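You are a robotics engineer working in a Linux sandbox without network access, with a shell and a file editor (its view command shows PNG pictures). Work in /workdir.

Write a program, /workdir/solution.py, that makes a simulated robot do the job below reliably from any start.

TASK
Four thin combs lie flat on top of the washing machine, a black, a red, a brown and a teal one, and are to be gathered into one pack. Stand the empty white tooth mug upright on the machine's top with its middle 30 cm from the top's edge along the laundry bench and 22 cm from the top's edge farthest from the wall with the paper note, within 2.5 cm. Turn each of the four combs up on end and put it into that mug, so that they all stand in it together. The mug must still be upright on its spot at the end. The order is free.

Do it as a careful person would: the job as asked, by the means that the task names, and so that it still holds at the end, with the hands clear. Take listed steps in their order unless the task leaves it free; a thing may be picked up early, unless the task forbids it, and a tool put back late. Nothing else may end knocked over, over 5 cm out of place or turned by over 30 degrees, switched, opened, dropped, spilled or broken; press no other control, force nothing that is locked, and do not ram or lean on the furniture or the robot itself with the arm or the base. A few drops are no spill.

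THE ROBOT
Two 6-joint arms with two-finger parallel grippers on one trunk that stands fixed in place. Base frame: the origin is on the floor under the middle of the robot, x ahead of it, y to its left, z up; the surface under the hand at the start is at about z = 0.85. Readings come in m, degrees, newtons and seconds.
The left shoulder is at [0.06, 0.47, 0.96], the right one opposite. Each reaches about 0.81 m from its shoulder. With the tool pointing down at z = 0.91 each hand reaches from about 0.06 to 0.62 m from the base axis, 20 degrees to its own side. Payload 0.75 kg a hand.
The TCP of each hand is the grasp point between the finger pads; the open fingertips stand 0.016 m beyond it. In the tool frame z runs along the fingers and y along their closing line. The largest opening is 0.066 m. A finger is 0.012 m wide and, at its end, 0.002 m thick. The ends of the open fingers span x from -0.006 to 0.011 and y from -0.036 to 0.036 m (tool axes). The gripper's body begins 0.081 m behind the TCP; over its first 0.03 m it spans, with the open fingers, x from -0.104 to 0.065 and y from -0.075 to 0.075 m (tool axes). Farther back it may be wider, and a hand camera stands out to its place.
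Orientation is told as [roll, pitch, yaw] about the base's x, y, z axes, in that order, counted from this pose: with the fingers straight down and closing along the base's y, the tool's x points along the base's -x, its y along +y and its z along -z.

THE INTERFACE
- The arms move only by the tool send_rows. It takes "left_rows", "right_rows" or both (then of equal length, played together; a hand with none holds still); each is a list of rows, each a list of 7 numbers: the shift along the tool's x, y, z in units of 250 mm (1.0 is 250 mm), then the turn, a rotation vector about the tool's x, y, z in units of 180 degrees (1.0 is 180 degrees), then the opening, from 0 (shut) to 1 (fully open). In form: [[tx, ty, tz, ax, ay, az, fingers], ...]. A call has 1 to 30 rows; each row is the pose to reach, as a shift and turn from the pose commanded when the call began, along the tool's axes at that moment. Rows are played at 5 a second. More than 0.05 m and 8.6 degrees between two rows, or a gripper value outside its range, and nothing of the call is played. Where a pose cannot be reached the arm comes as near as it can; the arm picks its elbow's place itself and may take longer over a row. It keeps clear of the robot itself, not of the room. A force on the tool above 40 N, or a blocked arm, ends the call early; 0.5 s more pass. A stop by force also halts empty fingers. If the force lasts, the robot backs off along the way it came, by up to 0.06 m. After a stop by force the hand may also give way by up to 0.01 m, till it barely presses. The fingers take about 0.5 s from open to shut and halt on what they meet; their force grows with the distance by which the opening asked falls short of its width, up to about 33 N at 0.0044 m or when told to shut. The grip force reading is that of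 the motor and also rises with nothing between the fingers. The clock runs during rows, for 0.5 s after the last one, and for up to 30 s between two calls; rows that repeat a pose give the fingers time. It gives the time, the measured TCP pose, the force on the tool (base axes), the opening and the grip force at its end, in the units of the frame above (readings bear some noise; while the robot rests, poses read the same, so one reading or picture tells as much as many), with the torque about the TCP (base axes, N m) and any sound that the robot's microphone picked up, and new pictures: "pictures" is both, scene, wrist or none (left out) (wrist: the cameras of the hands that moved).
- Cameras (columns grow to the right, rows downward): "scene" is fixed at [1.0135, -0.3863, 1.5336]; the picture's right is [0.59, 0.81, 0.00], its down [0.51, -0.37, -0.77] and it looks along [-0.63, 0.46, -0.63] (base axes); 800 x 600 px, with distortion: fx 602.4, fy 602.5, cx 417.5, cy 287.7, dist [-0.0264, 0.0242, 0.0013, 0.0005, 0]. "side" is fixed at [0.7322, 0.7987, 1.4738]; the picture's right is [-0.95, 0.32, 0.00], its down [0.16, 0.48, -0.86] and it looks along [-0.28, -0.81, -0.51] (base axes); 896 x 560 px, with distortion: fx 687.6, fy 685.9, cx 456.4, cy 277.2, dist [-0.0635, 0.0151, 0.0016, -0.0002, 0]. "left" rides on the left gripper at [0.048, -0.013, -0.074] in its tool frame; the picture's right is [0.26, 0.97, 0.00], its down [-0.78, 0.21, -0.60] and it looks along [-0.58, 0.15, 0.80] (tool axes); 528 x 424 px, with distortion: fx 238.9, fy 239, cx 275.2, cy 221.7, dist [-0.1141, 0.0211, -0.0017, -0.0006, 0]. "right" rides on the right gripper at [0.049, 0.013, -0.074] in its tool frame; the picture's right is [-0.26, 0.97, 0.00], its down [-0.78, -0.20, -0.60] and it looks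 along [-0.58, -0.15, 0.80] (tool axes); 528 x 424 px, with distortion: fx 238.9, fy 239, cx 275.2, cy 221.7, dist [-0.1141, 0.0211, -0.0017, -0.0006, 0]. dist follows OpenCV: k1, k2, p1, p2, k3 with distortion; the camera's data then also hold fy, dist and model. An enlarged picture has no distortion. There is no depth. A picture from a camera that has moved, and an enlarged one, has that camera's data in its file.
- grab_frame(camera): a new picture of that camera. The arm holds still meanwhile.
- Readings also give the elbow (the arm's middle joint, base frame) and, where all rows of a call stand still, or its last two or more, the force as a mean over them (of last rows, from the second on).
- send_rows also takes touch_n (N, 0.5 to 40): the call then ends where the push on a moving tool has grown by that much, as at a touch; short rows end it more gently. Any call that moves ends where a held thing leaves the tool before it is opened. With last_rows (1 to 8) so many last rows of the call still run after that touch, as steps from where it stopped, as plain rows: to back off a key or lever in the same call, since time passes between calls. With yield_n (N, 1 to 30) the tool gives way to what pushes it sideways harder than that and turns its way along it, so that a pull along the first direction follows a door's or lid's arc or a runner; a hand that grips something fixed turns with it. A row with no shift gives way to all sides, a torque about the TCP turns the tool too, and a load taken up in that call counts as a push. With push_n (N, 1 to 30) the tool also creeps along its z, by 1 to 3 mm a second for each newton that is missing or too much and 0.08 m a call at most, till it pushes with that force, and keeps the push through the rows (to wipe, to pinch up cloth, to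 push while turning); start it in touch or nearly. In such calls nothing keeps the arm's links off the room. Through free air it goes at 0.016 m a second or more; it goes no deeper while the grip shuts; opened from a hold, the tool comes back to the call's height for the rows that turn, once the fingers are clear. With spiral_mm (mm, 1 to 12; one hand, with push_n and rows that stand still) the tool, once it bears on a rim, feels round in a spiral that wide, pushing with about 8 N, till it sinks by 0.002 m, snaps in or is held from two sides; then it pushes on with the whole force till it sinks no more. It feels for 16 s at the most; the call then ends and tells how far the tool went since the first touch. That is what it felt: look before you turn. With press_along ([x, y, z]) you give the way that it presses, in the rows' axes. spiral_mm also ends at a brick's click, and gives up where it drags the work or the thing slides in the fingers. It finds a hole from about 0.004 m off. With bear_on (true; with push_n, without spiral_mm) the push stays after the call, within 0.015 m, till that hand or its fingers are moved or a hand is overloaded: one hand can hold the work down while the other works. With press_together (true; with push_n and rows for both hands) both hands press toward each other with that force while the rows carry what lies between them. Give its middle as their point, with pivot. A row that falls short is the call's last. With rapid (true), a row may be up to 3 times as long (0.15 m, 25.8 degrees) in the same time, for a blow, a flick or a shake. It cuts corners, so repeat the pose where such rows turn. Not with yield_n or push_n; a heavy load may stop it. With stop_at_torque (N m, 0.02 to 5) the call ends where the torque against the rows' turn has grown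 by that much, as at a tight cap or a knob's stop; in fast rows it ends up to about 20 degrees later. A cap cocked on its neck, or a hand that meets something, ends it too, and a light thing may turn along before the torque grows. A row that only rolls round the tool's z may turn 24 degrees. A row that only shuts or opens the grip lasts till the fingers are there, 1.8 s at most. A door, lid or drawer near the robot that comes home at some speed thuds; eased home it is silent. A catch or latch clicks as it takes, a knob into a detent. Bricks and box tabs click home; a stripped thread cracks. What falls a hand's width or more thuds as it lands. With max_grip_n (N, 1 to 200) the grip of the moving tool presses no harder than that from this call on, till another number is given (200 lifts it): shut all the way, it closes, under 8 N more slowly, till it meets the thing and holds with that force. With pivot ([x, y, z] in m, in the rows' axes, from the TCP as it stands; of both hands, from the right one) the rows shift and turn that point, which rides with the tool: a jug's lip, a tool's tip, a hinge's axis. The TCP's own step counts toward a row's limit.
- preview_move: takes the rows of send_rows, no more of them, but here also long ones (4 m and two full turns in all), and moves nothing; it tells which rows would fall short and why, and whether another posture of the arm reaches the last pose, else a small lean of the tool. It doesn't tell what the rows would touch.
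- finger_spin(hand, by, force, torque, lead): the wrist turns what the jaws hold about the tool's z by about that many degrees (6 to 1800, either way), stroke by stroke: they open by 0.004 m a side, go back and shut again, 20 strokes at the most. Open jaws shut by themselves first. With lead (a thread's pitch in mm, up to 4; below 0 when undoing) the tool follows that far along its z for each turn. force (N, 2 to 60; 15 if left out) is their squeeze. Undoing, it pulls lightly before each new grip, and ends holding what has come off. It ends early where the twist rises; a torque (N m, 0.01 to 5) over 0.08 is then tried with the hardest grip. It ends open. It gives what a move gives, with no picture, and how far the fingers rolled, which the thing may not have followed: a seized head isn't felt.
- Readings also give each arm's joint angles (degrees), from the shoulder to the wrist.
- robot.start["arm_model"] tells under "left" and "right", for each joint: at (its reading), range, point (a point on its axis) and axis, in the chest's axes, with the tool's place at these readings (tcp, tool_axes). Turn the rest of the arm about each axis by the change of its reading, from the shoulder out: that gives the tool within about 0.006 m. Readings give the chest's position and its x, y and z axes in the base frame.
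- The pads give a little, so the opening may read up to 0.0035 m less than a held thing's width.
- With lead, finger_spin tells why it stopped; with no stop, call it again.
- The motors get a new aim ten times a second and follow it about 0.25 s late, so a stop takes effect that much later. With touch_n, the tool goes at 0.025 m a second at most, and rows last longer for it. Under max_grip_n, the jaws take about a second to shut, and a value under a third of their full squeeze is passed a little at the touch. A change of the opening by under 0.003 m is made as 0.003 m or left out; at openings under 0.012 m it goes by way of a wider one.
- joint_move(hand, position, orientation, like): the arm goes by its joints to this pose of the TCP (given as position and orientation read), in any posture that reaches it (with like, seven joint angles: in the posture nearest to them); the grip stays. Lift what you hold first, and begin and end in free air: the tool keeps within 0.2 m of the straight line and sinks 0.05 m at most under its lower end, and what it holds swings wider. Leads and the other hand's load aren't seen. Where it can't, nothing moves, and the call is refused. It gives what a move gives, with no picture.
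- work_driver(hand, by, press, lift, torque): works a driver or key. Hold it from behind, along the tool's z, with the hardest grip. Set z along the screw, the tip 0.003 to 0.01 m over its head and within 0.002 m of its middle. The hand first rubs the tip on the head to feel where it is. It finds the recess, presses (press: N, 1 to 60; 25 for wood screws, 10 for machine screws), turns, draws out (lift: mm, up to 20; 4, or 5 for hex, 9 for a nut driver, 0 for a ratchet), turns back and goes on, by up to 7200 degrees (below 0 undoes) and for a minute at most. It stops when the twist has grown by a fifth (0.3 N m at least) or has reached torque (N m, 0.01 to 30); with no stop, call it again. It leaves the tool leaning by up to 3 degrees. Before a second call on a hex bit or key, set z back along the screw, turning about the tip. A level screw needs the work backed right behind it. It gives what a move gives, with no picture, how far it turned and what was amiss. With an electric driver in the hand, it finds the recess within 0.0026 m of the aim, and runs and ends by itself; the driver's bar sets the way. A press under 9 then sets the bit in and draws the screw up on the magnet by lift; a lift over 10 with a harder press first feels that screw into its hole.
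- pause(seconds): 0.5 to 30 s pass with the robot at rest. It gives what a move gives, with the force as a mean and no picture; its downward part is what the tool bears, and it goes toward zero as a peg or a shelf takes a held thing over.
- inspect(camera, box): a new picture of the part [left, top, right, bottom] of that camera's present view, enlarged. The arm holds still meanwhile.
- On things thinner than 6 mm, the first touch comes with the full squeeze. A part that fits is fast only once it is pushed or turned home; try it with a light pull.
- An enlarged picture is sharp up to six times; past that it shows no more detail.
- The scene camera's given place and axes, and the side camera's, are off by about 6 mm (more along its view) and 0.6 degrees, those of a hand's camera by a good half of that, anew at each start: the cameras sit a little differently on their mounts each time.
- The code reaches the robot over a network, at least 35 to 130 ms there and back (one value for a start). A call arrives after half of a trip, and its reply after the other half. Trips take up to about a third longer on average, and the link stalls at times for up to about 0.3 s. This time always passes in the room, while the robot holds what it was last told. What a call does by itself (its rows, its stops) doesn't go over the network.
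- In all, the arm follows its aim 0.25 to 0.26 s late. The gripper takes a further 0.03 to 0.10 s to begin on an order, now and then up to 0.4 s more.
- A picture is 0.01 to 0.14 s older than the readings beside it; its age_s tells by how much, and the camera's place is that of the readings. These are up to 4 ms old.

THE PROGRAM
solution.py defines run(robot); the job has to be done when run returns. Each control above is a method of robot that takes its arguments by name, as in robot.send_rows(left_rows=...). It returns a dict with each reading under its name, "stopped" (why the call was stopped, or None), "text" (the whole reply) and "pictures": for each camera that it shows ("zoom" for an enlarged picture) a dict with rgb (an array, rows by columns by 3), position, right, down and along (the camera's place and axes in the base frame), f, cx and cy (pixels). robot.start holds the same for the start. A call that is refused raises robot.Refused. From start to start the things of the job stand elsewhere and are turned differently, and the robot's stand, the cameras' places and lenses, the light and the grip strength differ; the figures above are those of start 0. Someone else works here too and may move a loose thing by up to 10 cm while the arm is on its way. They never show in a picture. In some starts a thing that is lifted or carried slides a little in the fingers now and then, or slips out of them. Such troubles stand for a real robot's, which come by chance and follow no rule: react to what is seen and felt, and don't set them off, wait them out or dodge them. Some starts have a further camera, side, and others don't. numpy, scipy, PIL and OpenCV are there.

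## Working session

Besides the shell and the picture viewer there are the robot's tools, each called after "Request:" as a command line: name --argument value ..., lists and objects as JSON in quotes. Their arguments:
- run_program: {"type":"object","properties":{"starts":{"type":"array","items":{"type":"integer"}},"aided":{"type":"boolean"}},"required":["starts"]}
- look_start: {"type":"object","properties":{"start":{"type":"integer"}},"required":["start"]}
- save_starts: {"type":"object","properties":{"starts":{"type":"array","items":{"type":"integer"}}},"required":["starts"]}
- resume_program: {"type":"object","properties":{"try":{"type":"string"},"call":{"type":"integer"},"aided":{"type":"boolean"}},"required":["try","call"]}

Start 0 reads:
time_s: 0.0
left_position: [0.2843, 0.2108, 1.1349]
left_orientation: [0.4, 0.4, -0.1]
left_ft_force: [-0.2, 0.0, 1.0]
left_ft_torque: [0.04, 0.04, -0.02]
left_gripper_width: 0.0659
left_finger_force: 0.0
left_joint angles: [49.1, -1.1, 0.0, 76.9, 0.1, 104.8, 49.0]
left_elbow: [0.0949, 0.4291, 1.261]
right_position: [0.272, -0.101, 1.1339]
right_orientation: [-0.6, 0.4, 0.0]
right_ft_force: [0.1, 1.1, 0.3]
right_ft_torque: [-0.03, -0.01, -0.03]
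right_gripper_width: 0.0659
right_finger_force: 0.0
right_joint angles: [60.1, 17.6, 0.0, 51.8, 0.1, 111.4, 60.0]
right_elbow: [0.133, -0.342, 1.2282]
chest position: [-0.0002, 0.0001, 0.96]
chest axes: [[1.0, -0.0002, 0.0], [0.0002, 1.0, 0.0], [0.0, 0.0, 1.0]]
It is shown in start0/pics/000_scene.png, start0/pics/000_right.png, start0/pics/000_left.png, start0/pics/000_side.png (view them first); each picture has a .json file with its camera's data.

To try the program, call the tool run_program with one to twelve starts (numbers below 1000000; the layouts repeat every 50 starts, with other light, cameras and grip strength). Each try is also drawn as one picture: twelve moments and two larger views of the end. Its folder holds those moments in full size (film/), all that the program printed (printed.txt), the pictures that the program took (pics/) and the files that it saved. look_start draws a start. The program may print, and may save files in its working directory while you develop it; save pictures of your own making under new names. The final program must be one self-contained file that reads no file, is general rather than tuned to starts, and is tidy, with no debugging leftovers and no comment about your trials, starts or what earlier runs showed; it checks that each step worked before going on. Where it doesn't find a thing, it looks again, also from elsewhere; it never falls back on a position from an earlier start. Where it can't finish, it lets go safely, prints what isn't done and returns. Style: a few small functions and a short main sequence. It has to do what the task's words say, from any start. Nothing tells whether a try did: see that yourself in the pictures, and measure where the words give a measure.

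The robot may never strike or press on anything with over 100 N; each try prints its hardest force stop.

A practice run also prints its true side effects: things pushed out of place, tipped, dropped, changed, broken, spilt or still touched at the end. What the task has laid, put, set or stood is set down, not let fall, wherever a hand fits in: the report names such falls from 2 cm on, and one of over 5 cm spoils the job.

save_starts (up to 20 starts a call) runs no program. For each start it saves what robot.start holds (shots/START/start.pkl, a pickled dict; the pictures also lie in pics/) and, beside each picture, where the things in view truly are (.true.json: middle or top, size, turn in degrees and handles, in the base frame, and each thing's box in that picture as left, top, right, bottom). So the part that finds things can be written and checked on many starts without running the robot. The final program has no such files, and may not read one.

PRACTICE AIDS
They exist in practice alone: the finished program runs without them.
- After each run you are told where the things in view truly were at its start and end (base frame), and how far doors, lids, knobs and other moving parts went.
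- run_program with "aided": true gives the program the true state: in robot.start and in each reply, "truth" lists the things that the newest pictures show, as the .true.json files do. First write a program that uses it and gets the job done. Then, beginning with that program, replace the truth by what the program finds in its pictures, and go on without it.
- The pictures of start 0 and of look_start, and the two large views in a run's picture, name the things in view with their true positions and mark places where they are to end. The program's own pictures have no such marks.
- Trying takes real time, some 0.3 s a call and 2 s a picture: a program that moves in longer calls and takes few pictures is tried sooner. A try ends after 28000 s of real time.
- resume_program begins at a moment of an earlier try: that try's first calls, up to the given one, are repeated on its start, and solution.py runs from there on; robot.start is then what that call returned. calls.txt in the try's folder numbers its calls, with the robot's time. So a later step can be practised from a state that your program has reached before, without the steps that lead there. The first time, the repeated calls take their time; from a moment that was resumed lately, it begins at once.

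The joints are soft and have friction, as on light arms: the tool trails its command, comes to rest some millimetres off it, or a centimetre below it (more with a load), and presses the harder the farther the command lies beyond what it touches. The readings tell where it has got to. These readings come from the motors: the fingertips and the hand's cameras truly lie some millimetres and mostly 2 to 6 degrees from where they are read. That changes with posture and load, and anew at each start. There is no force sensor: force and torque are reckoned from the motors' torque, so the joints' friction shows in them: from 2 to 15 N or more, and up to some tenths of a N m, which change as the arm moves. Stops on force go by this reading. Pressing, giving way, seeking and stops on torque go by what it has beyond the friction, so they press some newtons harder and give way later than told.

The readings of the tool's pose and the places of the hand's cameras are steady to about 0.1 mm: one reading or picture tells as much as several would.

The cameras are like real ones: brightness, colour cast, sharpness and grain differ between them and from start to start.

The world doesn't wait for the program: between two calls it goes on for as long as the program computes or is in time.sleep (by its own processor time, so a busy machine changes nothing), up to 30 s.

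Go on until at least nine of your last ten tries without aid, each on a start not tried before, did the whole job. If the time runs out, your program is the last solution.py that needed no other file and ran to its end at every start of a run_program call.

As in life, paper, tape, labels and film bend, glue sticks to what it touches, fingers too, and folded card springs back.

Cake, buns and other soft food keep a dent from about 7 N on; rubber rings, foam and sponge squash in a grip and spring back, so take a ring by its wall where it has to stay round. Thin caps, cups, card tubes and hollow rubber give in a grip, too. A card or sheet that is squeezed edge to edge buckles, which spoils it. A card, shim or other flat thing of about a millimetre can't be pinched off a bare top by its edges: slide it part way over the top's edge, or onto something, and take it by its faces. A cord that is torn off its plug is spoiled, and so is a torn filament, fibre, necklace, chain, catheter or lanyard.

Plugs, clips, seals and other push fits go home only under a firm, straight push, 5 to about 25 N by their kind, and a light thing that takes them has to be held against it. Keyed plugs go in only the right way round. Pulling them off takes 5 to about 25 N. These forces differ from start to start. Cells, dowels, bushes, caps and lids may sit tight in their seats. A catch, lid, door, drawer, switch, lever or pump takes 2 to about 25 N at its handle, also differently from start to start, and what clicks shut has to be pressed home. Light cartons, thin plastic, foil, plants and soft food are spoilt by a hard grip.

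```bash
cd /workdir; ls -laR . | head -50; cat start0/pics/*.json; nproc; python3 -c "import cv2, scipy, numpy; print(cv2.__version__, scipy.__version__, numpy.__version__)"
```

```text
.:
total 16
drwxr-xr-x  4 agent agent 4096 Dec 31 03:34 .
drwxr-xr-x 22 root  root  4096 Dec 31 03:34 ..
drwxr-xr-x  2 agent agent 4096 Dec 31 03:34 pics
drwxr-xr-x  3 agent agent 4096 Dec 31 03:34 start0

./pics:
total 8
drwxr-xr-x 2 agent agent 4096 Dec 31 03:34 .
drwxr-xr-x 4 agent agent 4096 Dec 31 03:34 ..

./start0:
total 12
drwxr-xr-x 3 agent agent 4096 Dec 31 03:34 .
drwxr-xr-x 4 agent agent 4096 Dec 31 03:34 ..
drwxr-xr-x 2 agent agent 4096 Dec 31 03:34 pics

./start0/pics:
total 1956
drwxr-xr-x 2 agent agent   4096 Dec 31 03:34 .
drwxr-xr-x 3 agent agent   4096 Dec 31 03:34 ..
-rw-r--r-- 1 agent agent    275 Jan  1  1970 000_left.json
-rw-r--r-- 1 agent agent 302786 Jan  1  1970 000_left.png
-rw-r--r-- 1 agent agent    278 Jan  1  1970 000_right.json
-rw-r--r-- 1 agent agent 261059 Jan  1  1970 000_right.png
-rw-r--r-- 1 agent agent    274 Jan  1  1970 000_scene.json
-rw-r--r-- 1 agent agent 634188 Jan  1  1970 000_scene.png
-rw-r--r-- 1 agent agent    277 Jan  1  1970 000_side.json
-rw-r--r-- 1 agent agent 778022 Jan  1  1970 000_side.png
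{"position": [0.2367, 0.198, 1.2094], "right": [-0.255, 0.9669, 0.0085], "down": [0.7799, 0.2005, 0.5931], "along": [0.5717, 0.1578, -0.8051], "f": 238.9, "cx": 275.2, "cy": 221.7, "fy": 239.0, "dist": [-0.1141, 0.0211, -0.0017, -0.0006, 0], "model": "radial", "age_s": 0.12}{"position": [0.2244, -0.087, 1.2094], "right": [0.2545, 0.967, -0.0121], "down": [0.7799, -0.1979, 0.5938], "along": [0.5717, -0.1606, -0.8046], "f": 238.9, "cx": 275.2, "cy": 221.7, "fy": 239.0, "dist": [-0.1141, 0.0211, -0.0017, -0.0006, 0], "model": "radial", "age_s": 0.13}{"position": [1.0135, -0.3863, 1.5336], "right": [0.5892, 0.808, 0.0], "down": [0.5117, -0.3731, -0.7739], "along": [-0.6254, 0.456, -0.6333], "f": 602.4, "cx": 417.5, "cy": 287.7, "fy": 602.5, "dist": [-0.0264, 0.0242, 0.0013, 0.0005, 0], "model": "radial", "age_s": 0.115}{"position": [0.7322, 0.7987, 1.4738], "right": [-0.9467, 0.3221, 0.0], "down": [0.1641, 0.4825, -0.8604], "along": [-0.2771, -0.8145, -0.5097], "f": 687.6, "cx": 456.4, "cy": 277.2, "fy": 685.9, "dist": [-0.0635, 0.0151, 0.0016, -0.0002, 0], "model": "radial", "age_s": 0.133}2
4.12.0 1.16.1 2.3.5
```

View /workdir/start0/pics/000_scene.png

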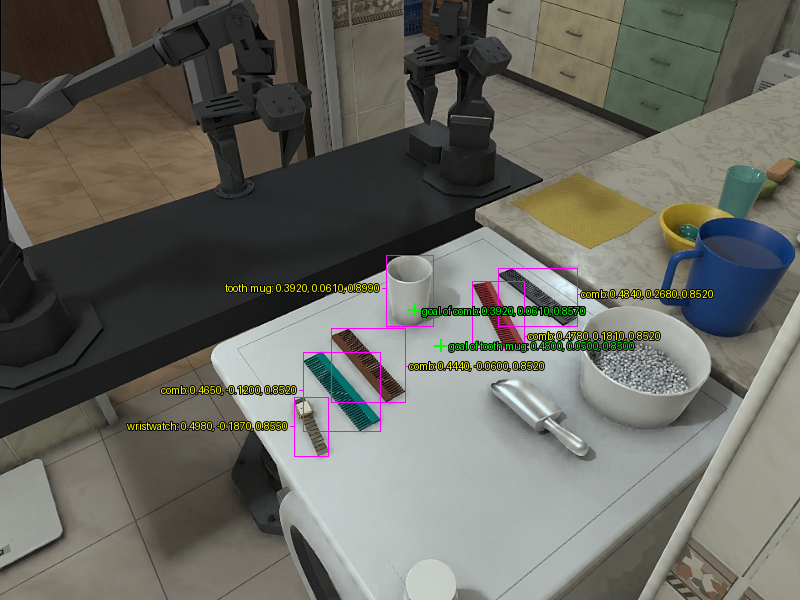

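View /workdir/start0/pics/000_side.png

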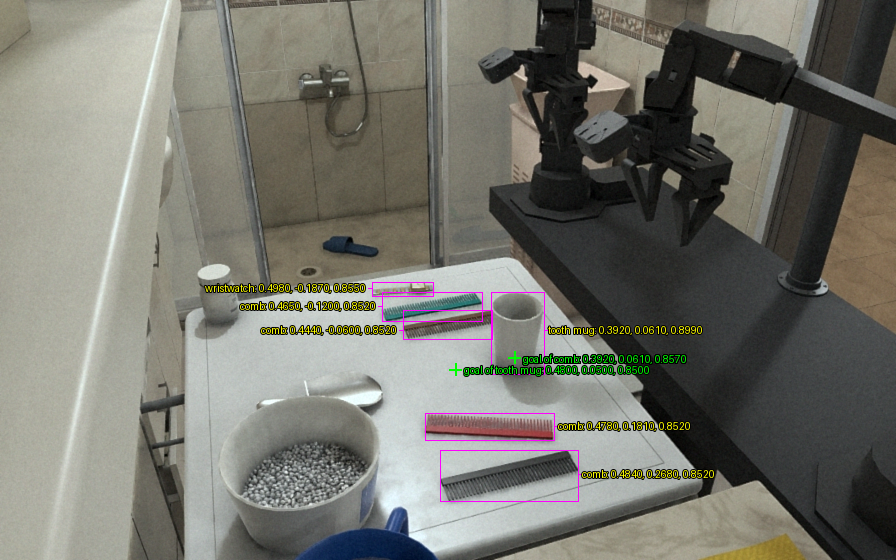

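View /workdir/start0/pics/000_left.png

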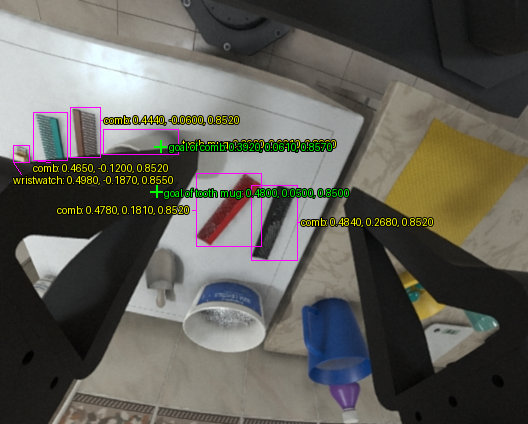

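View /workdir/start0/pics/000_right.png

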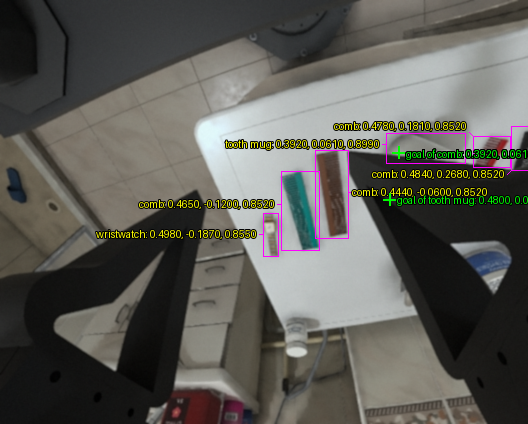

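Request:
save_starts --starts '[0,1,2,3,4,5,6,7,8,9,10,11,12,13,14,15,16,17,18,19]'

```text
shots/0: start.pkl, pics/000_scene.true.json, pics/000_right.true.json, pics/000_left.true.json, pics/000_side.true.json
shots/1: start.pkl, pics/000_scene.true.json, pics/000_right.true.json, pics/000_left.true.json, pics/000_side.true.json
shots/2: start.pkl, pics/000_scene.true.json, pics/000_right.true.json, pics/000_left.true.json, pics/000_side.true.json
shots/3: start.pkl, pics/000_scene.true.json, pics/000_right.true.json, pics/000_left.true.json, pics/000_side.true.json
shots/4: start.pkl, pics/000_scene.true.json, pics/000_right.true.json, pics/000_left.true.json, pics/000_side.true.json
shots/5: start.pkl, pics/000_scene.true.json, pics/000_right.true.json, pics/000_left.true.json, pics/000_side.true.json
shots/6: start.pkl, pics/000_scene.true.json, pics/000_right.true.json, pics/000_left.true.json, pics/000_side.true.json
shots/7: start.pkl, pics/000_scene.true.json, pics/000_right.true.json, pics/000_left.true.json, pics/000_side.true.json
shots/8: start.pkl, pics/000_scene.true.json, pics/000_right.true.json, pics/000_left.true.json, pics/000_side.true.json
shots/9: start.pkl, pics/000_scene.true.json, pics/000_right.true.json, pics/000_left.true.json, pics/000_side.true.json
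shots/10: start.pkl, pics/000_scene.true.json, pics/000_right.true.json, pics/000_left.true.json, pics/000_side.true.json
shots/11: start.pkl, pics/000_scene.true.json, pics/000_right.true.json, pics/000_left.true.json, pics/000_side.true.json
shots/12: start.pkl, pics/000_scene.true.json, pics/000_right.true.json, pics/000_left.true.json, pics/000_side.true.json
shots/13: start.pkl, pics/000_scene.true.json, pics/000_right.true.json, pics/000_left.true.json, pics/000_side.true.json
shots/14: start.pkl, pics/000_scene.true.json, pics/000_right.true.json, pics/000_left.true.json, pics/000_side.true.json
shots/15: start.pkl, pics/000_scene.true.json, pics/000_right.true.json, pics/000_left.true.json, pics/000_side.true.json
shots/16: start.pkl, pics/000_scene.true.json, pics/000_right.true.json, pics/000_left.true.json, pics/000_side.true.json
shots/17: start.pkl, pics/000_scene.true.json, pics/000_right.true.json, pics/000_left.true.json, pics/000_side.true.json
shots/18: start.pkl, pics/000_scene.true.json, pics/000_right.true.json, pics/000_left.true.json, pics/000_side.true.json
shots/19: start.pkl, pics/000_scene.true.json, pics/000_right.true.json, pics/000_left.true.json, pics/000_side.true.json
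```

Request:
look_start --start 1

```text
time_s: 0.0
left_position: [0.27, 0.1052, 1.1583]
left_orientation: [0.5, 0.5, -0.1]
left_ft_force: [0.6, -0.1, 0.4]
left_ft_torque: [0.0, -0.02, 0.02]
left_gripper_width: 0.066
left_finger_force: 0.1
left_joint angles: [60.0, 19.3, 0.0, 44.0, 0.2, 117.4, 59.9]
left_elbow: [0.138, 0.335, 1.2232]
right_position: [0.2794, -0.0789, 1.1344]
right_orientation: [-0.6, 0.3, 0.0]
right_ft_force: [-0.2, 0.7, 0.9]
right_ft_torque: [0.04, 0.0, -0.01]
right_gripper_width: 0.066
right_finger_force: 0.1
right_joint angles: [60.7, 24.5, 0.0, 40.7, 0.0, 115.5, 60.6]
right_elbow: [0.1471, -0.314, 1.2078]
chest position: [-0.0001, -0.0002, 0.9598]
chest axes: [[1.0, -0.0002, 0.0], [0.0002, 1.0, 0.0], [0.0, 0.0, 1.0]]
pictures: runs/002_start1/pics/000_scene.png, runs/002_start1/pics/000_right.png, runs/002_start1/pics/000_left.png, runs/002_start1/pics/000_side.png
```

Request:
save_starts --starts '[20,21,22,23,24,25,26,27,28,29,30,31,32,33,34,35,36,37,38,39]'

```text
shots/20: start.pkl, pics/000_scene.true.json, pics/000_right.true.json, pics/000_left.true.json, pics/000_side.true.json
shots/21: start.pkl, pics/000_scene.true.json, pics/000_right.true.json, pics/000_left.true.json, pics/000_side.true.json
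shots/22: start.pkl, pics/000_scene.true.json, pics/000_right.true.json, pics/000_left.true.json, pics/000_side.true.json
shots/23: start.pkl, pics/000_scene.true.json, pics/000_right.true.json, pics/000_left.true.json, pics/000_side.true.json
shots/24: start.pkl, pics/000_scene.true.json, pics/000_right.true.json, pics/000_left.true.json, pics/000_side.true.json
shots/25: start.pkl, pics/000_scene.true.json, pics/000_right.true.json, pics/000_left.true.json, pics/000_side.true.json
shots/26: start.pkl, pics/000_scene.true.json, pics/000_right.true.json, pics/000_left.true.json, pics/000_side.true.json
shots/27: start.pkl, pics/000_scene.true.json, pics/000_right.true.json, pics/000_left.true.json, pics/000_side.true.json
shots/28: start.pkl, pics/000_scene.true.json, pics/000_right.true.json, pics/000_left.true.json, pics/000_side.true.json
shots/29: start.pkl, pics/000_scene.true.json, pics/000_right.true.json, pics/000_left.true.json, pics/000_side.true.json
shots/30: start.pkl, pics/000_scene.true.json, pics/000_right.true.json, pics/000_left.true.json, pics/000_side.true.json
shots/31: start.pkl, pics/000_scene.true.json, pics/000_right.true.json, pics/000_left.true.json, pics/000_side.true.json
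shots/32: start.pkl, pics/000_scene.true.json, pics/000_right.true.json, pics/000_left.true.json, pics/000_side.true.json
shots/33: start.pkl, pics/000_scene.true.json, pics/000_right.true.json, pics/000_left.true.json, pics/000_side.true.json
shots/34: start.pkl, pics/000_scene.true.json, pics/000_right.true.json, pics/000_left.true.json, pics/000_side.true.json
shots/35: start.pkl, pics/000_scene.true.json, pics/000_right.true.json, pics/000_left.true.json, pics/000_side.true.json
shots/36: start.pkl, pics/000_scene.true.json, pics/000_right.true.json, pics/000_left.true.json, pics/000_side.true.json
shots/37: start.pkl, pics/000_scene.true.json, pics/000_right.true.json, pics/000_left.true.json, pics/000_side.true.json
shots/38: start.pkl, pics/000_scene.true.json, pics/000_right.true.json, pics/000_left.true.json, pics/000_side.true.json
shots/39: start.pkl, pics/000_scene.true.json, pics/000_right.true.json, pics/000_left.true.json, pics/000_side.true.json
```

```bash
cd /workdir; ls shots/0 shots/0/pics; cat shots/0/pics/000_scene.true.json; echo; cat shots/0/pics/000_left.true.json; python3 -c "
import pickle
d=pickle.load(open('shots/0/start.pkl','rb'))
for k,v in d.items():
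    if k!='pictures': print(k,':',v)
for k,v in d['pictures'].items(): print(k,{a:(b if a!='rgb' else b.shape) for a,b in v.items()})
"
```

```text
shots/0:
pics
start.pkl

shots/0/pics:
000_left.json
000_left.png
000_left.true.json
000_right.json
000_right.png
000_right.true.json
000_scene.json
000_scene.png
000_scene.true.json
000_side.json
000_side.png
000_side.true.json
{"time_s": 0.0, "things": [{"name": "tooth mug", "centre": [0.392, 0.061, 0.899], "size": [0.074, 0.07, 0.098], "yaw": 72.0, "tilt": 0, "foot_top_z": [0.85, 0.948], "box": [386, 255, 433, 326]}, {"name": "washing machine top", "top": [0.6, 0.16, 0.85], "size": [0.32, 0.44], "yaw": -90.0}, {"name": "comb", "centre": [0.465, -0.12, 0.852], "size": [0.166, 0.034, 0.004], "yaw": 0.0, "tilt": 0, "foot_top_z": [0.85, 0.854], "box": [303, 352, 380, 431]}, {"name": "comb", "centre": [0.444, -0.06, 0.852], "size": [0.166, 0.034, 0.004], "yaw": 179.0, "tilt": 0, "foot_top_z": [0.85, 0.854], "box": [331, 328, 405, 402]}, {"name": "comb", "centre": [0.478, 0.181, 0.852], "size": [0.166, 0.034, 0.004], "yaw": -23.0, "tilt": 0, "foot_top_z": [0.85, 0.854], "box": [472, 281, 524, 348]}, {"name": "comb", "centre": [0.484, 0.268, 0.852], "size": [0.166, 0.034, 0.004], "yaw": 178.0, "tilt": 0, "foot_top_z": [0.85, 0.854], "box": [498, 268, 577, 326]}, {"name": "wristwatch", "centre": [0.498, -0.187, 0.855], "size": [0.104, 0.022, 0.01], "yaw": 170.0, "tilt": 0, "foot_top_z": [0.85, 0.86], "box": [294, 397, 328, 456]}]}
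{"time_s": 0.0, "things": [{"name": "tooth mug", "centre": [0.392, 0.061, 0.899], "size": [0.074, 0.07, 0.098], "yaw": 72.0, "tilt": 0, "foot_top_z": [0.85, 0.948], "box": [103, 129, 178, 154]}, {"name": "washing machine top", "top": [0.6, 0.16, 0.85], "size": [0.32, 0.44], "yaw": -90.0}, {"name": "comb", "centre": [0.465, -0.12, 0.852], "size": [0.166, 0.034, 0.004], "yaw": 0.0, "tilt": 0, "foot_top_z": [0.85, 0.854], "box": [33, 112, 67, 160]}, {"name": "comb", "centre": [0.444, -0.06, 0.852], "size": [0.166, 0.034, 0.004], "yaw": 179.0, "tilt": 0, "foot_top_z": [0.85, 0.854], "box": [70, 107, 100, 157]}, {"name": "comb", "centre": [0.478, 0.181, 0.852], "size": [0.166, 0.034, 0.004], "yaw": -23.0, "tilt": 0, "foot_top_z": [0.85, 0.854], "box": [196, 173, 261, 246]}, {"name": "comb", "centre": [0.484, 0.268, 0.852], "size": [0.166, 0.034, 0.004], "yaw": 178.0, "tilt": 0, "foot_top_z": [0.85, 0.854], "box": [251, 185, 297, 260]}, {"name": "wristwatch", "centre": [0.498, -0.187, 0.855], "size": [0.104, 0.022, 0.01], "yaw": 170.0, "tilt": 0, "foot_top_z": [0.85, 0.86], "box": [13, 145, 29, 162]}]}stopped : None
text : time_s: 0.0
left_position: [0.2843, 0.2108, 1.1349]
left_orientation: [0.4, 0.4, -0.1]
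left_ft_force: [-0.2, 0.0, 1.0]
left_ft_torque: [0.04, 0.04, -0.02]
left_gripper_width: 0.0659
left_finger_force: 0.0
left_joint angles: [49.1, -1.1, 0.0, 76.9, 0.1, 104.8, 49.0]
left_elbow: [0.0949, 0.4291, 1.261]
right_position: [0.272, -0.101, 1.1339]
right_orientation: [-0.6, 0.4, 0.0]
right_ft_force: [0.1, 1.1, 0.3]
right_ft_torque: [-0.03, -0.01, -0.03]
right_gripper_width: 0.0659
right_finger_force: 0.0
right_joint angles: [60.1, 17.6, 0.0, 51.8, 0.1, 111.4, 60.0]
right_elbow: [0.133, -0.342, 1.2282]
chest position: [-0.0002, 0.0001, 0.96]
chest axes: [[1.0, -0.0002, 0.0], [0.0002, 1.0, 0.0], [0.0, 0.0, 1.0]]
time_s : 0.0
left_position : [0.2843, 0.2108, 1.1349]
left_orientation : [0.4, 0.4, -0.1]
left_ft_force : [-0.2, 0.0, 1.0]
left_ft_torque : [0.04, 0.04, -0.02]
left_gripper_width : 0.0659
left_finger_force : 0.0
left_joint angles : [49.1, -1.1, 0.0, 76.9, 0.1, 104.8, 49.0]
left_elbow : [0.0949, 0.4291, 1.261]
right_position : [0.272, -0.101, 1.1339]
right_orientation : [-0.6, 0.4, 0.0]
right_ft_force : [0.1, 1.1, 0.3]
right_ft_torque : [-0.03, -0.01, -0.03]
right_gripper_width : 0.0659
right_finger_force : 0.0
right_joint angles : [60.1, 17.6, 0.0, 51.8, 0.1, 111.4, 60.0]
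right_elbow : [0.133, -0.342, 1.2282]
chest position : [-0.0002, 0.0001, 0.96]
chest axes : [[1.0, -0.0002, 0.0], [0.0002, 1.0, 0.0], [0.0, 0.0, 1.0]]
arm_model : {'left': {'at': [49.08, -1.06, 0.01, 76.89, 0.09, 104.76, 48.98], 'range': [[-175.0, 175.0], [-104.0, 70.0], [0.0, 0.0], [2.0, 178.0], [-175.0, 175.0], [-105.0, 126.0], [-175.0, 175.0]], 'point': [[0.06, 0.47, -0.0481], [0.06, 0.47, 0.0], [0.06, 0.47, 0.0], [0.0954, 0.4292, 0.3011], [0.2224, 0.2827, 0.35], [0.2859, 0.2094, 0.3745], [0.2851, 0.2101, 0.2698]], 'axis': [[0.0, 0.0, -1.0], [0.7556, 0.655, 0.0], [0.0, 0.0, 0.0], [0.7556, 0.655, 0.0], [-0.635, 0.7326, -0.2449], [0.7559, 0.6547, -0.0014], [0.0077, -0.0067, 0.9999]], 'slides': [False, False, False, False, False, False, False], 'tcp': [0.2844, 0.2108, 0.1748], 'tool_axes': [[-1.0, 0.0014, 0.007], [0.0014, 1.0, 0.0067], [-0.0069, 0.0067, -1.0]]}, 'right': {'at': [60.1, 17.62, 0.0, 51.75, 0.08, 111.4, 60.03], 'range': [[-175.0, 175.0], [-104.0, 70.0], [0.0, 0.0], [2.0, 178.0], [-175.0, 175.0], [-105.0, 126.0], [-175.0, 175.0]], 'point': [[0.06, -0.47, -0.0481], [0.06, -0.47, 0.0], [0.06, -0.47, 0.0], [0.1336, -0.3421, 0.2679], [0.2269, -0.1798, 0.3384], [0.2735, -0.0987, 0.3736], [0.2727, -0.0998, 0.2689]], 'axis': [[0.0, 0.0, 1.0], [-0.8669, 0.4985, 0.0], [0.0, 0.0, 0.0], [-0.8669, 0.4985, 0.0], [0.4665, 0.8113, 0.3523], [-0.8672, 0.498, 0.0013], [-0.0078, -0.011, -0.9999]], 'slides': [False, False, False, False, False, False, False], 'tcp': [0.272, -0.1009, 0.1739], 'tool_axes': [[-1.0, -0.0009, 0.007], [-0.001, 0.9999, -0.011], [-0.007, -0.011, -0.9999]]}}
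scene {'position': array([ 1.0135, -0.3863,  1.5336]), 'right': array([0.5892, 0.808 , 0.    ]), 'down': array([ 0.5117, -0.3731, -0.7739]), 'along': array([-0.6254,  0.456 , -0.6333]), 'f': 602.4, 'cx': 417.5, 'cy': 287.7, 'fy': 602.5, 'dist': array([-0.0264,  0.0242,  0.0013,  0.0005,  0.    ]), 'model': 'radial', 'age_s': 0.115, 'rgb': (600, 800, 3)}
right {'position': array([ 0.2244, -0.087 ,  1.2094]), 'right': array([ 0.2545,  0.967 , -0.0121]), 'down': array([ 0.7799, -0.1979,  0.5938]), 'along': array([ 0.5717, -0.1606, -0.8046]), 'f': 238.9, 'cx': 275.2, 'cy': 221.7, 'fy': 239.0, 'dist': array([-0.1141,  0.0211, -0.0017, -0.0006,  0.    ]), 'model': 'radial', 'age_s': 0.13, 'rgb': (424, 528, 3)}
left {'position': array([0.2367, 0.198 , 1.2094]), 'right': array([-0.255 ,  0.9669,  0.0085]), 'down': array([0.7799, 0.2005, 0.5931]), 'along': array([ 0.5717,  0.1578, -0.8051]), 'f': 238.9, 'cx': 275.2, 'cy': 221.7, 'fy': 239.0, 'dist': array([-0.1141,  0.0211, -0.0017, -0.0006,  0.    ]), 'model': 'radial', 'age_s': 0.12, 'rgb': (424, 528, 3)}
side {'position': array([0.7322, 0.7987, 1.4738]), 'right': array([-0.9467,  0.3221,  0.    ]), 'down': array([ 0.1641,  0.4825, -0.8604]), 'along': array([-0.2771, -0.8145, -0.5097]), 'f': 687.6, 'cx': 456.4, 'cy': 277.2, 'fy': 685.9, 'dist': array([-0.0635,  0.0151,  0.0016, -0.0002,  0.    ]), 'model': 'radial', 'age_s': 0.133, 'rgb': (560, 896, 3)}
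```

Request:
save_starts --starts '[40,41,42,43,44,45,46,47,48,49]'

```text
shots/40: start.pkl, pics/000_scene.true.json, pics/000_right.true.json, pics/000_left.true.json, pics/000_side.true.json
shots/41: start.pkl, pics/000_scene.true.json, pics/000_right.true.json, pics/000_left.true.json, pics/000_side.true.json
shots/42: start.pkl, pics/000_scene.true.json, pics/000_right.true.json, pics/000_left.true.json, pics/000_side.true.json
shots/43: start.pkl, pics/000_scene.true.json, pics/000_right.true.json, pics/000_left.true.json, pics/000_side.true.json
shots/44: start.pkl, pics/000_scene.true.json, pics/000_right.true.json, pics/000_left.true.json, pics/000_side.true.json
shots/45: start.pkl, pics/000_scene.true.json, pics/000_right.true.json, pics/000_left.true.json, pics/000_side.true.json
shots/46: start.pkl, pics/000_scene.true.json, pics/000_right.true.json, pics/000_left.true.json, pics/000_side.true.json
shots/47: start.pkl, pics/000_scene.true.json, pics/000_right.true.json, pics/000_left.true.json, pics/000_side.true.json
shots/48: start.pkl, pics/000_scene.true.json, pics/000_right.true.json, pics/000_left.true.json, pics/000_side.true.json
shots/49: start.pkl, pics/000_scene.true.json, pics/000_right.true.json, pics/000_left.true.json, pics/000_side.true.json
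```

```bash
cd /workdir; mkdir -p dev view; cat > dev/summ.py <<'E'
import json,pickle,glob,sys,numpy as np
for s in range(50):
    try: d=pickle.load(open(f'shots/{s}/start.pkl','rb'))
    except: continue
    th={}
    for f in glob.glob(f'shots/{s}/pics/*.true.json'):
        for t in json.load(open(f))['things']:
            th[(t['name'],tuple(t.get('centre',t.get('top'))))]=t
    print(s,list(d['pictures']),np.round(d['pictures']['scene']['position'],2),d['left_position'],d['right_position'])
    for k in sorted(th):
        t=th[k]; print('    ',k,t['size'],t['yaw'])
E
python3 dev/summ.py | head -220
```

```text
0 ['scene', 'right', 'left', 'side'] [ 1.01 -0.39  1.53] [0.2843, 0.2108, 1.1349] [0.272, -0.101, 1.1339]
     ('comb', (0.444, -0.06, 0.852)) [0.166, 0.034, 0.004] 179.0
     ('comb', (0.465, -0.12, 0.852)) [0.166, 0.034, 0.004] 0.0
     ('comb', (0.478, 0.181, 0.852)) [0.166, 0.034, 0.004] -23.0
     ('comb', (0.484, 0.268, 0.852)) [0.166, 0.034, 0.004] 178.0
     ('tooth mug', (0.392, 0.061, 0.899)) [0.074, 0.07, 0.098] 72.0
     ('washing machine top', (0.6, 0.16, 0.85)) [0.32, 0.44] -90.0
     ('wristwatch', (0.498, -0.187, 0.855)) [0.104, 0.022, 0.01] 170.0
1 ['scene', 'right', 'left', 'side'] [ 1.12 -0.4   1.51] [0.27, 0.1052, 1.1583] [0.2794, -0.0789, 1.1344]
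     ('comb', (0.416, -0.17, 0.852)) [0.166, 0.034, 0.004] 0.0
     ('comb', (0.437, -0.083, 0.852)) [0.166, 0.034, 0.004] -176.0
     ('comb', (0.471, 0.115, 0.852)) [0.166, 0.034, 0.004] -151.0
     ('comb', (0.495, 0.221, 0.852)) [0.166, 0.034, 0.004] 2.0
     ('tooth mug', (0.396, 0.011, 0.899)) [0.074, 0.07, 0.098] 160.0
     ('washing machine top', (0.65, 0.11, 0.85)) [0.32, 0.44] -90.0
     ('wristwatch', (0.449, -0.237, 0.855)) [0.104, 0.022, 0.01] 170.0
2 ['scene', 'right', 'left', 'side'] [ 0.79 -0.57  1.62] [0.2612, 0.1272, 1.1349] [0.279, -0.0803, 1.1336]
     ('comb', (0.449, -0.097, 0.852)) [0.166, 0.034, 0.004] 169.0
     ('comb', (0.451, -0.164, 0.852)) [0.166, 0.034, 0.004] 177.0
     ('comb', (0.472, 0.148, 0.852)) [0.166, 0.034, 0.004] 175.0
     ('comb', (0.494, 0.228, 0.852)) [0.166, 0.034, 0.004] -166.0
     ('tooth mug', (0.398, 0.005, 0.899)) [0.074, 0.07, 0.098] -35.0Traceback (most recent call last):
  File "/workdir/dev/summ.py", line 11, in <module>
    t=th[k]; print('    ',k,t['size'],t['yaw'])
                            ~^^^^^^^^
KeyError: 'size'
```

```bash
cd /workdir; sed -i "s/t\['size'\],t\['yaw'\]/t.get('size'),t.get('yaw'),'' if 'size' in t else t/" dev/summ.py; python3 dev/summ.py > view/summ.txt; grep -v -e comb view/summ.txt | cut -c1-150| head -150
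```

```text
0 ['scene', 'right', 'left', 'side'] [ 1.01 -0.39  1.53] [0.2843, 0.2108, 1.1349] [0.272, -0.101, 1.1339]
     ('tooth mug', (0.392, 0.061, 0.899)) [0.074, 0.07, 0.098] 72.0 
     ('washing machine top', (0.6, 0.16, 0.85)) [0.32, 0.44] -90.0 
     ('wristwatch', (0.498, -0.187, 0.855)) [0.104, 0.022, 0.01] 170.0 
1 ['scene', 'right', 'left', 'side'] [ 1.12 -0.4   1.51] [0.27, 0.1052, 1.1583] [0.2794, -0.0789, 1.1344]
     ('tooth mug', (0.396, 0.011, 0.899)) [0.074, 0.07, 0.098] 160.0 
     ('washing machine top', (0.65, 0.11, 0.85)) [0.32, 0.44] -90.0 
     ('wristwatch', (0.449, -0.237, 0.855)) [0.104, 0.022, 0.01] 170.0 
2 ['scene', 'right', 'left', 'side'] [ 0.79 -0.57  1.62] [0.2612, 0.1272, 1.1349] [0.279, -0.0803, 1.1336]
     ('tooth mug', (0.398, 0.005, 0.899)) [0.074, 0.07, 0.098] -35.0 
     ('washing machine soap drawer', (0.427, -0.158, 0.742)) None None {'name': 'washing machine soap drawer', 'centre': [0.427, -0.158, 0.742], 'hand
     ('washing machine top', (0.65, 0.11, 0.85)) [0.32, 0.44] -90.0 
     ('wristwatch', (0.452, -0.237, 0.855)) [0.104, 0.022, 0.01] 170.0 
3 ['scene', 'right', 'left', 'side'] [0.62 0.54 1.73] [0.2748, 0.0946, 1.1339] [0.2604, -0.1279, 1.1347]
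     ('tooth mug', (0.41, -0.049, 0.899)) [0.074, 0.07, 0.098] 154.0 
     ('washing machine top', (0.65, 0.06, 0.85)) [0.32, 0.44] -90.0 
     ('wristwatch', (0.455, -0.287, 0.855)) [0.104, 0.022, 0.01] 170.0 
4 ['scene', 'right', 'left', 'side'] [ 0.61 -0.63  1.58] [0.299, 0.1912, 1.1346] [0.2758, -0.0903, 1.1342]
     ('tooth mug', (0.395, 0.062, 0.899)) [0.074, 0.07, 0.098] -91.0 
     ('washing machine top', (0.7, 0.16, 0.85)) [0.32, 0.44] -90.0 
     ('wristwatch', (0.567, -0.187, 0.855)) [0.104, 0.022, 0.01] 170.0 
5 ['scene', 'right', 'left', 'side'] [ 1.02 -0.29  1.64] [0.2591, 0.131, 1.1348] [0.2694, -0.1077, 1.1338]
     ('tooth mug', (0.404, 0.0, 0.899)) [0.074, 0.07, 0.098] -90.0 
     ('washing machine soap drawer', (0.377, -0.158, 0.742)) None None {'name': 'washing machine soap drawer', 'centre': [0.377, -0.158, 0.742], 'hand
     ('washing machine top', (0.6, 0.11, 0.85)) [0.32, 0.44] -90.0 
     ('wristwatch', (0.497, -0.237, 0.855)) [0.104, 0.022, 0.01] 170.0 
6 ['scene', 'right', 'left', 'side'] [ 1.15 -0.35  2.02] [0.2733, 0.0976, 1.1344] [0.2641, -0.1208, 1.1627]
     ('tooth mug', (0.436, -0.003, 0.899)) [0.074, 0.07, 0.098] 134.0 
     ('washing machine top', (0.65, 0.11, 0.85)) [0.32, 0.44] -90.0 
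     ('wristwatch', (0.536, -0.237, 0.855)) [0.104, 0.022, 0.01] 170.0 
7 ['scene', 'right', 'left', 'side'] [ 1.06 -0.37  1.63] [0.2642, 0.1209, 1.1349] [0.3124, -0.167, 1.1348]
     ('tooth mug', (0.45, -0.039, 0.899)) [0.074, 0.07, 0.098] 108.0 
     ('washing machine top', (0.65, 0.06, 0.85)) [0.32, 0.44] -90.0 
     ('wristwatch', (0.554, -0.287, 0.855)) [0.104, 0.022, 0.01] 170.0 
8 ['scene', 'right', 'left', 'side'] [ 0.84 -0.8   1.88] [0.2617, 0.1248, 1.135] [0.272, -0.1007, 1.1346]
     ('tooth mug', (0.382, 0.012, 0.899)) [0.074, 0.07, 0.098] -150.0 
     ('washing machine soap drawer', (0.427, -0.158, 0.742)) None None {'name': 'washing machine soap drawer', 'centre': [0.427, -0.158, 0.742], 'hand
     ('washing machine top', (0.65, 0.11, 0.85)) [0.32, 0.44] -90.0 
     ('wristwatch', (0.435, -0.237, 0.855)) [0.104, 0.022, 0.01] 170.0 
9 ['scene', 'right', 'left', 'side'] [ 0.74 -0.51  1.68] [0.3104, 0.1719, 1.1572] [0.2619, -0.1243, 1.1345]
     ('tooth mug', (0.458, -0.002, 0.899)) [0.074, 0.07, 0.098] 138.0 
     ('washing machine top', (0.65, 0.11, 0.85)) [0.32, 0.44] -90.0 
     ('wristwatch', (0.524, -0.237, 0.855)) [0.104, 0.022, 0.01] 170.0 
10 ['scene', 'right', 'left', 'side'] [0.4  0.82 1.5 ] [0.3089, 0.1738, 1.135] [0.2937, -0.0375, 1.1336]
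     ('tooth mug', (0.406, 0.053, 0.899)) [0.074, 0.07, 0.098] 94.0 
     ('washing machine top', (0.6, 0.16, 0.85)) [0.32, 0.44] -90.0 
     ('wristwatch', (0.506, -0.187, 0.855)) [0.104, 0.022, 0.01] 170.0 
11 ['scene', 'right', 'left', 'side'] [ 0.83 -0.63  1.57] [0.2638, 0.1208, 1.1347] [0.2669, -0.114, 1.135]
     ('tooth mug', (0.408, -0.014, 0.899)) [0.074, 0.07, 0.098] 114.0 
     ('washing machine soap drawer', (0.477, -0.158, 0.742)) None None {'name': 'washing machine soap drawer', 'centre': [0.477, -0.158, 0.742], 'hand
     ('washing machine top', (0.7, 0.11, 0.85)) [0.32, 0.44] -90.0 
     ('wristwatch', (0.485, -0.237, 0.855)) [0.104, 0.022, 0.01] 170.0 
12 ['scene', 'right', 'left', 'side'] [ 0.32 -0.64  1.62] [0.2639, 0.1218, 1.1342] [0.2778, -0.084, 1.1344]
     ('tooth mug', (0.347, -0.016, 0.899)) [0.074, 0.07, 0.098] -136.0 
     ('washing machine soap drawer', (0.427, -0.158, 0.742)) None None {'name': 'washing machine soap drawer', 'centre': [0.427, -0.158, 0.742], 'hand
     ('washing machine top', (0.65, 0.11, 0.85)) [0.32, 0.44] -90.0 
     ('wristwatch', (0.483, -0.266, 0.855)) [0.104, 0.022, 0.01] 170.0 
13 ['scene', 'right', 'left', 'side'] [ 0.95 -0.47  1.71] [0.2877, 0.2071, 1.1655] [0.3008, -0.4706, 1.1578]
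     ('tooth mug', (0.288, 0.05, 0.899)) [0.074, 0.07, 0.098] -90.0 
     ('washing machine top', (0.6, 0.16, 0.85)) [0.32, 0.44] -90.0 
     ('wristwatch', (0.381, -0.187, 0.855)) [0.104, 0.022, 0.01] 170.0 
14 ['scene', 'right', 'left', 'side'] [ 0.56 -0.44  1.75] [0.2645, 0.12, 1.1346] [0.2704, -0.1047, 1.1344]
     ('tooth mug', (0.34, 0.017, 0.899)) [0.074, 0.07, 0.098] -90.0 
     ('washing machine soap drawer', (0.377, -0.108, 0.742)) None None {'name': 'washing machine soap drawer', 'centre': [0.377, -0.108, 0.742], 'hand
     ('washing machine top', (0.6, 0.16, 0.85)) [0.32, 0.44] -90.0 
     ('wristwatch', (0.433, -0.22, 0.855)) [0.104, 0.022, 0.01] 170.0 
15 ['scene', 'right', 'left', 'side'] [ 1.07 -0.51  1.58] [0.2684, 0.1107, 1.1352] [0.3008, -0.188, 1.1636]
     ('tooth mug', (0.454, -0.066, 0.899)) [0.074, 0.07, 0.098] -171.0 
     ('washing machine top', (0.7, 0.06, 0.85)) [0.32, 0.44] -90.0 
     ('wristwatch', (0.533, -0.318, 0.855)) [0.104, 0.022, 0.01] 170.0 
16 ['scene', 'right', 'left', 'side'] [ 1.11 -0.36  1.6 ] [0.2681, 0.1114, 1.134] [0.2682, -0.1119, 1.1338]
     ('tooth mug', (0.473, 0.0, 0.899)) [0.074, 0.07, 0.098] -90.0 
     ('washing machine top', (0.7, 0.11, 0.85)) [0.32, 0.44] -90.0 
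     ('wristwatch', (0.566, -0.237, 0.855)) [0.104, 0.022, 0.01] 170.0 
17 ['scene', 'right', 'left', 'side'] [ 0.59 -0.74  1.52] [0.2771, 0.0869, 1.1347] [0.2642, -0.119, 1.1342]
     ('tooth mug', (0.402, -0.044, 0.899)) [0.074, 0.07, 0.098] 42.0 
     ('washing machine top', (0.65, 0.06, 0.85)) [0.32, 0.44] -90.0 
     ('wristwatch', (0.441, -0.287, 0.855)) [0.104, 0.022, 0.01] 170.0 
18 ['scene', 'right', 'left', 'side'] [ 0.9  -0.91  1.69] [0.3099, 0.1732, 1.1348] [0.2784, -0.0818, 1.1344]
     ('tooth mug', (0.404, 0.023, 0.899)) [0.074, 0.07, 0.098] -109.0 
     ('washing machine soap drawer', (0.427, -0.108, 0.742)) None None {'name': 'washing machine soap drawer', 'centre': [0.427, -0.108, 0.742], 'hand
     ('washing machine top', (0.65, 0.16, 0.85)) [0.32, 0.44] -90.0 
     ('wristwatch', (0.483, -0.224, 0.855)) [0.104, 0.022, 0.01] 170.0 
19 ['scene', 'right', 'left', 'side'] [ 0.91 -0.42  1.7 ] [0.3127, 0.167, 1.1351] [0.278, -0.0842, 1.1338]
     ('cleaning cloth', (0.387, 0.508, 0.851)) None None {'name': 'cleaning cloth', 'centre': [0.387, 0.508, 0.851], 'corners': [[0.497, 0.404, 0.851]
     ('tooth mug', (0.373, 0.006, 0.899)) [0.074, 0.07, 0.098] -95.0 
     ('washing machine top', (0.65, 0.11, 0.85)) [0.32, 0.44] -90.0 
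     ('wristwatch', (0.512, -0.237, 0.855)) [0.104, 0.022, 0.01] 170.0 
20 ['scene', 'right', 'left', 'side'] [0.58 0.5  1.78] [0.2687, 0.1111, 1.1346] [0.3021, -0.1851, 1.1351]
     ('tooth mug', (0.349, -0.04, 0.899)) [0.074, 0.07, 0.098] -85.0 
     ('washing machine top', (0.6, 0.06, 0.85)) [0.32, 0.44] -90.0 
     ('wristwatch', (0.457, -0.287, 0.855)) [0.104, 0.022, 0.01] 170.0 
21 ['scene', 'right', 'left', 'side'] [ 1.   -0.53  1.49] [0.2654, 0.1171, 1.1347] [0.2677, -0.1113, 1.1342]
     ('tooth mug', (0.446, 0.008, 0.899)) [0.074, 0.07, 0.098] -9.0 
     ('washing machine soap drawer', (0.427, -0.158, 0.742)) None None {'name': 'washing machine soap drawer', 'centre': [0.427, -0.158, 0.742], 'hand
     ('washing machine top', (0.65, 0.11, 0.85)) [0.32, 0.44] -90.0 
     ('wristwatch', (0.515, -0.237, 0.855)) [0.104, 0.022, 0.01] 170.0 
22 ['scene', 'right', 'left', 'side'] [ 0.79 -0.62  1.53] [0.2586, 0.1313, 1.1354] [0.2719, -0.1004, 1.1339]
     ('tooth mug', (0.39, 0.035, 0.899)) [0.074, 0.07, 0.098] -90.0 
     ('washing machine soap drawer', (0.427, -0.158, 0.742)) None None {'name': 'washing machine soap drawer', 'centre': [0.427, -0.158, 0.742], 'hand
     ('washing machine top', (0.65, 0.11, 0.85)) [0.32, 0.44] -90.0 
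     ('wristwatch', (0.483, -0.202, 0.855)) [0.104, 0.022, 0.01] 170.0 
23 ['scene', 'right', 'left', 'side'] [ 1.11 -0.49  1.49] [0.2565, 0.1359, 1.1351] [0.2673, -0.1132, 1.1347]
     ('tooth mug', (0.469, 0.016, 0.899)) [0.074, 0.07, 0.098] -11.0 
     ('washing machine top', (0.7, 0.11, 0.85)) [0.32, 0.44] -90.0 
     ('wristwatch', (0.488, -0.237, 0.855)) [0.104, 0.022, 0.01] 170.0 
24 ['scene', 'right', 'left', 'side'] [ 0.89 -0.35  1.76] [0.2961, 0.1942, 1.1354] [0.274, -0.0944, 1.1343]
     ('cleaning cloth', (0.437, 0.508, 0.851)) None None {'name': 'cleaning cloth', 'centre': [0.437, 0.508, 0.851], 'corners': [[0.547, 0.404, 0.851]
     ('tooth mug', (0.44, 0.033, 0.899)) [0.074, 0.07, 0.098] -90.0 
     ('washing machine top', (0.7, 0.11, 0.85)) [0.32, 0.44] -90.0 
     ('wristwatch', (0.533, -0.204, 0.855)) [0.104, 0.022, 0.01] 170.0 
25 ['scene', 'right', 'left', 'side'] [ 0.94 -0.44  1.62] [0.2626, 0.1243, 1.1348] [0.2647, -0.1185, 1.1347]
     ('tooth mug', (0.423, -0.049, 0.899)) [0.074, 0.07, 0.098] -150.0 
     ('washing machine soap drawer', (0.377, -0.158, 0.742)) None None {'name': 'washing machine soap drawer', 'centre': [0.377, -0.158, 0.742], 'hand
     ('washing machine top', (0.6, 0.11, 0.85)) [0.32, 0.44] -90.0 
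     ('wristwatch', (0.433, -0.286, 0.855)) [0.104, 0.022, 0.01] 170.0 
26 ['scene', 'right', 'left', 'side'] [ 0.73 -0.39  1.77] [0.2657, 0.1173, 1.1344] [0.2845, -0.0588, 1.1341]
     ('tooth mug', (0.457, 0.051, 0.899)) [0.074, 0.07, 0.098] 169.0 
     ('washing machine top', (0.7, 0.16, 0.85)) [0.32, 0.44] -90.0 
     ('wristwatch', (0.572, -0.187, 0.855)) [0.104, 0.022, 0.01] 170.0 
27 ['scene', 'right', 'left', 'side'] [ 1.1  -0.28  1.62] [0.2724, 0.102, 1.1341] [0.2801, -0.0761, 1.1338]
     ('tooth mug', (0.368, 0.001, 0.899)) [0.074, 0.07, 0.098] -178.0 
     ('washing machine top', (0.65, 0.11, 0.85)) [0.32, 0.44] -90.0 
     ('wristwatch', (0.446, -0.237, 0.855)) [0.104, 0.022, 0.01] 170.0 
28 ['scene', 'right', 'left', 'side'] [ 0.98 -0.37  1.66] [0.2731, 0.0993, 1.1342] [0.2768, -0.0868, 1.1344]
     ('tooth mug', (0.419, 0.0, 0.899)) [0.074, 0.07, 0.098] -90.0 
     ('washing machine top', (0.65, 0.11, 0.85)) [0.32, 0.44] -90.0 
     ('wristwatch', (0.512, -0.237, 0.855)) [0.104, 0.022, 0.01] 170.0 
29 ['scene', 'right', 'left', 'side'] [ 0.81 -0.57  1.62] [0.2736, 0.0978, 1.134] [0.2881, -0.2064, 1.135]
     ('tooth mug', (0.358, -0.081, 0.899)) [0.074, 0.07, 0.098] 133.0 
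     ('washing machine top', (0.6, 0.06, 0.85)) [0.32, 0.44] -90.0 
     ('wristwatch', (0.433, -0.327, 0.855)) [0.104, 0.022, 0.01] 170.0 
30 ['scene', 'right', 'left', 'side'] [ 0.71 -0.58  1.7 ] [0.2806, 0.0758, 1.1335] [0.2693, -0.1085, 1.1343]
     ('tooth mug', (0.459, -0.051, 0.899)) [0.074, 0.07, 0.098] -156.0 
     ('washing machine top', (0.7, 0.06, 0.85)) [0.32, 0.44] -90.0 
     ('wristwatch', (0.572, -0.287, 0.855)) [0.104, 0.022, 0.01] 170.0 
31 ['scene', 'right', 'left', 'side'] [ 0.66 -0.67  1.61] [0.2702, 0.1063, 1.1344] [0.2738, -0.096, 1.1343]
     ('tooth mug', (0.44, -0.015, 0.899)) [0.074, 0.07, 0.098] -90.0 
     ('washing machine top', (0.7, 0.06, 0.85)) [0.32, 0.44] -90.0 
     ('wristwatch', (0.533, -0.252, 0.855)) [0.104, 0.022, 0.01] 170.0 
32 ['scene', 'right', 'left', 'side'] [0.23 0.76 1.51] [0.27, 0.1073, 1.1344] [0.2639, -0.1213, 1.1351]
     ('tooth mug', (0.372, 0.011, 0.899)) [0.074, 0.07, 0.098] -3.0 
     ('washing machine top', (0.6, 0.11, 0.85)) [0.32, 0.44] -90.0 
     ('wristwatch', (0.459, -0.237, 0.855)) [0.104, 0.022, 0.01] 170.0 
33 ['scene', 'right', 'left', 'side'] [ 1.1  -0.38  1.56] [0.3034, 0.1837, 1.1348] [0.2776, -0.0844, 1.1338]
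     ('tooth mug', (0.45, 0.03, 0.899)) [0.074, 0.07, 0.098] 126.0 
     ('washing machine top', (0.7, 0.16, 0.85)) [0.32, 0.44] -90.0 
     ('wristwatch', (0.533, -0.219, 0.855)) [0.104, 0.022, 0.01] 170.0 
34 ['scene', 'right', 'left', 'side'] [ 0.94 -0.6   1.52] [0.3076, 0.1761, 1.1352] [0.276, -0.091, 1.1343]
     ('tooth mug', (0.417, 0.0, 0.899)) [0.074, 0.07, 0.098] -101.0 
```

```bash
cd /workdir; cat > dev/mont.py <<'E'
import sys,cv2,numpy as np
def mont(files,out,cols=3,w=660,labels=None):
    ims=[]
    for i,f in enumerate(files):
        im=cv2.imread(f) if isinstance(f,str) else f
        if im is None: im=np.zeros((100,100,3),np.uint8)
        im=cv2.resize(im,(w,int(im.shape[0]*w/im.shape[1])),interpolation=cv2.INTER_AREA if im.shape[1]>w else cv2.INTER_CUBIC)
        cv2.putText(im,(labels[i] if labels else (f if isinstance(f,str) else str(i))[-40:]),(5,15),0,0.5,(0,255,255),1)
        ims.append(im)
    h=max(i.shape[0] for i in ims)
    ims=[cv2.copyMakeBorder(i,0,h-i.shape[0],0,0,0) for i in ims]
    while len(ims)%cols: ims.append(np.zeros_like(ims[0]))
    cv2.imwrite(out,np.vstack([np.hstack(ims[i:i+cols]) for i in range(0,len(ims),cols)]))
if __name__=='__main__':
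    mont(sys.argv[4:],sys.argv[1],int(sys.argv[2]),int(sys.argv[3]))
E
python3 dev/mont.py view/m.png 3 660 shots/{1,2,3,4,5,6,7,8,9}/pics/000_scene.png
```

```text
(no output)
```

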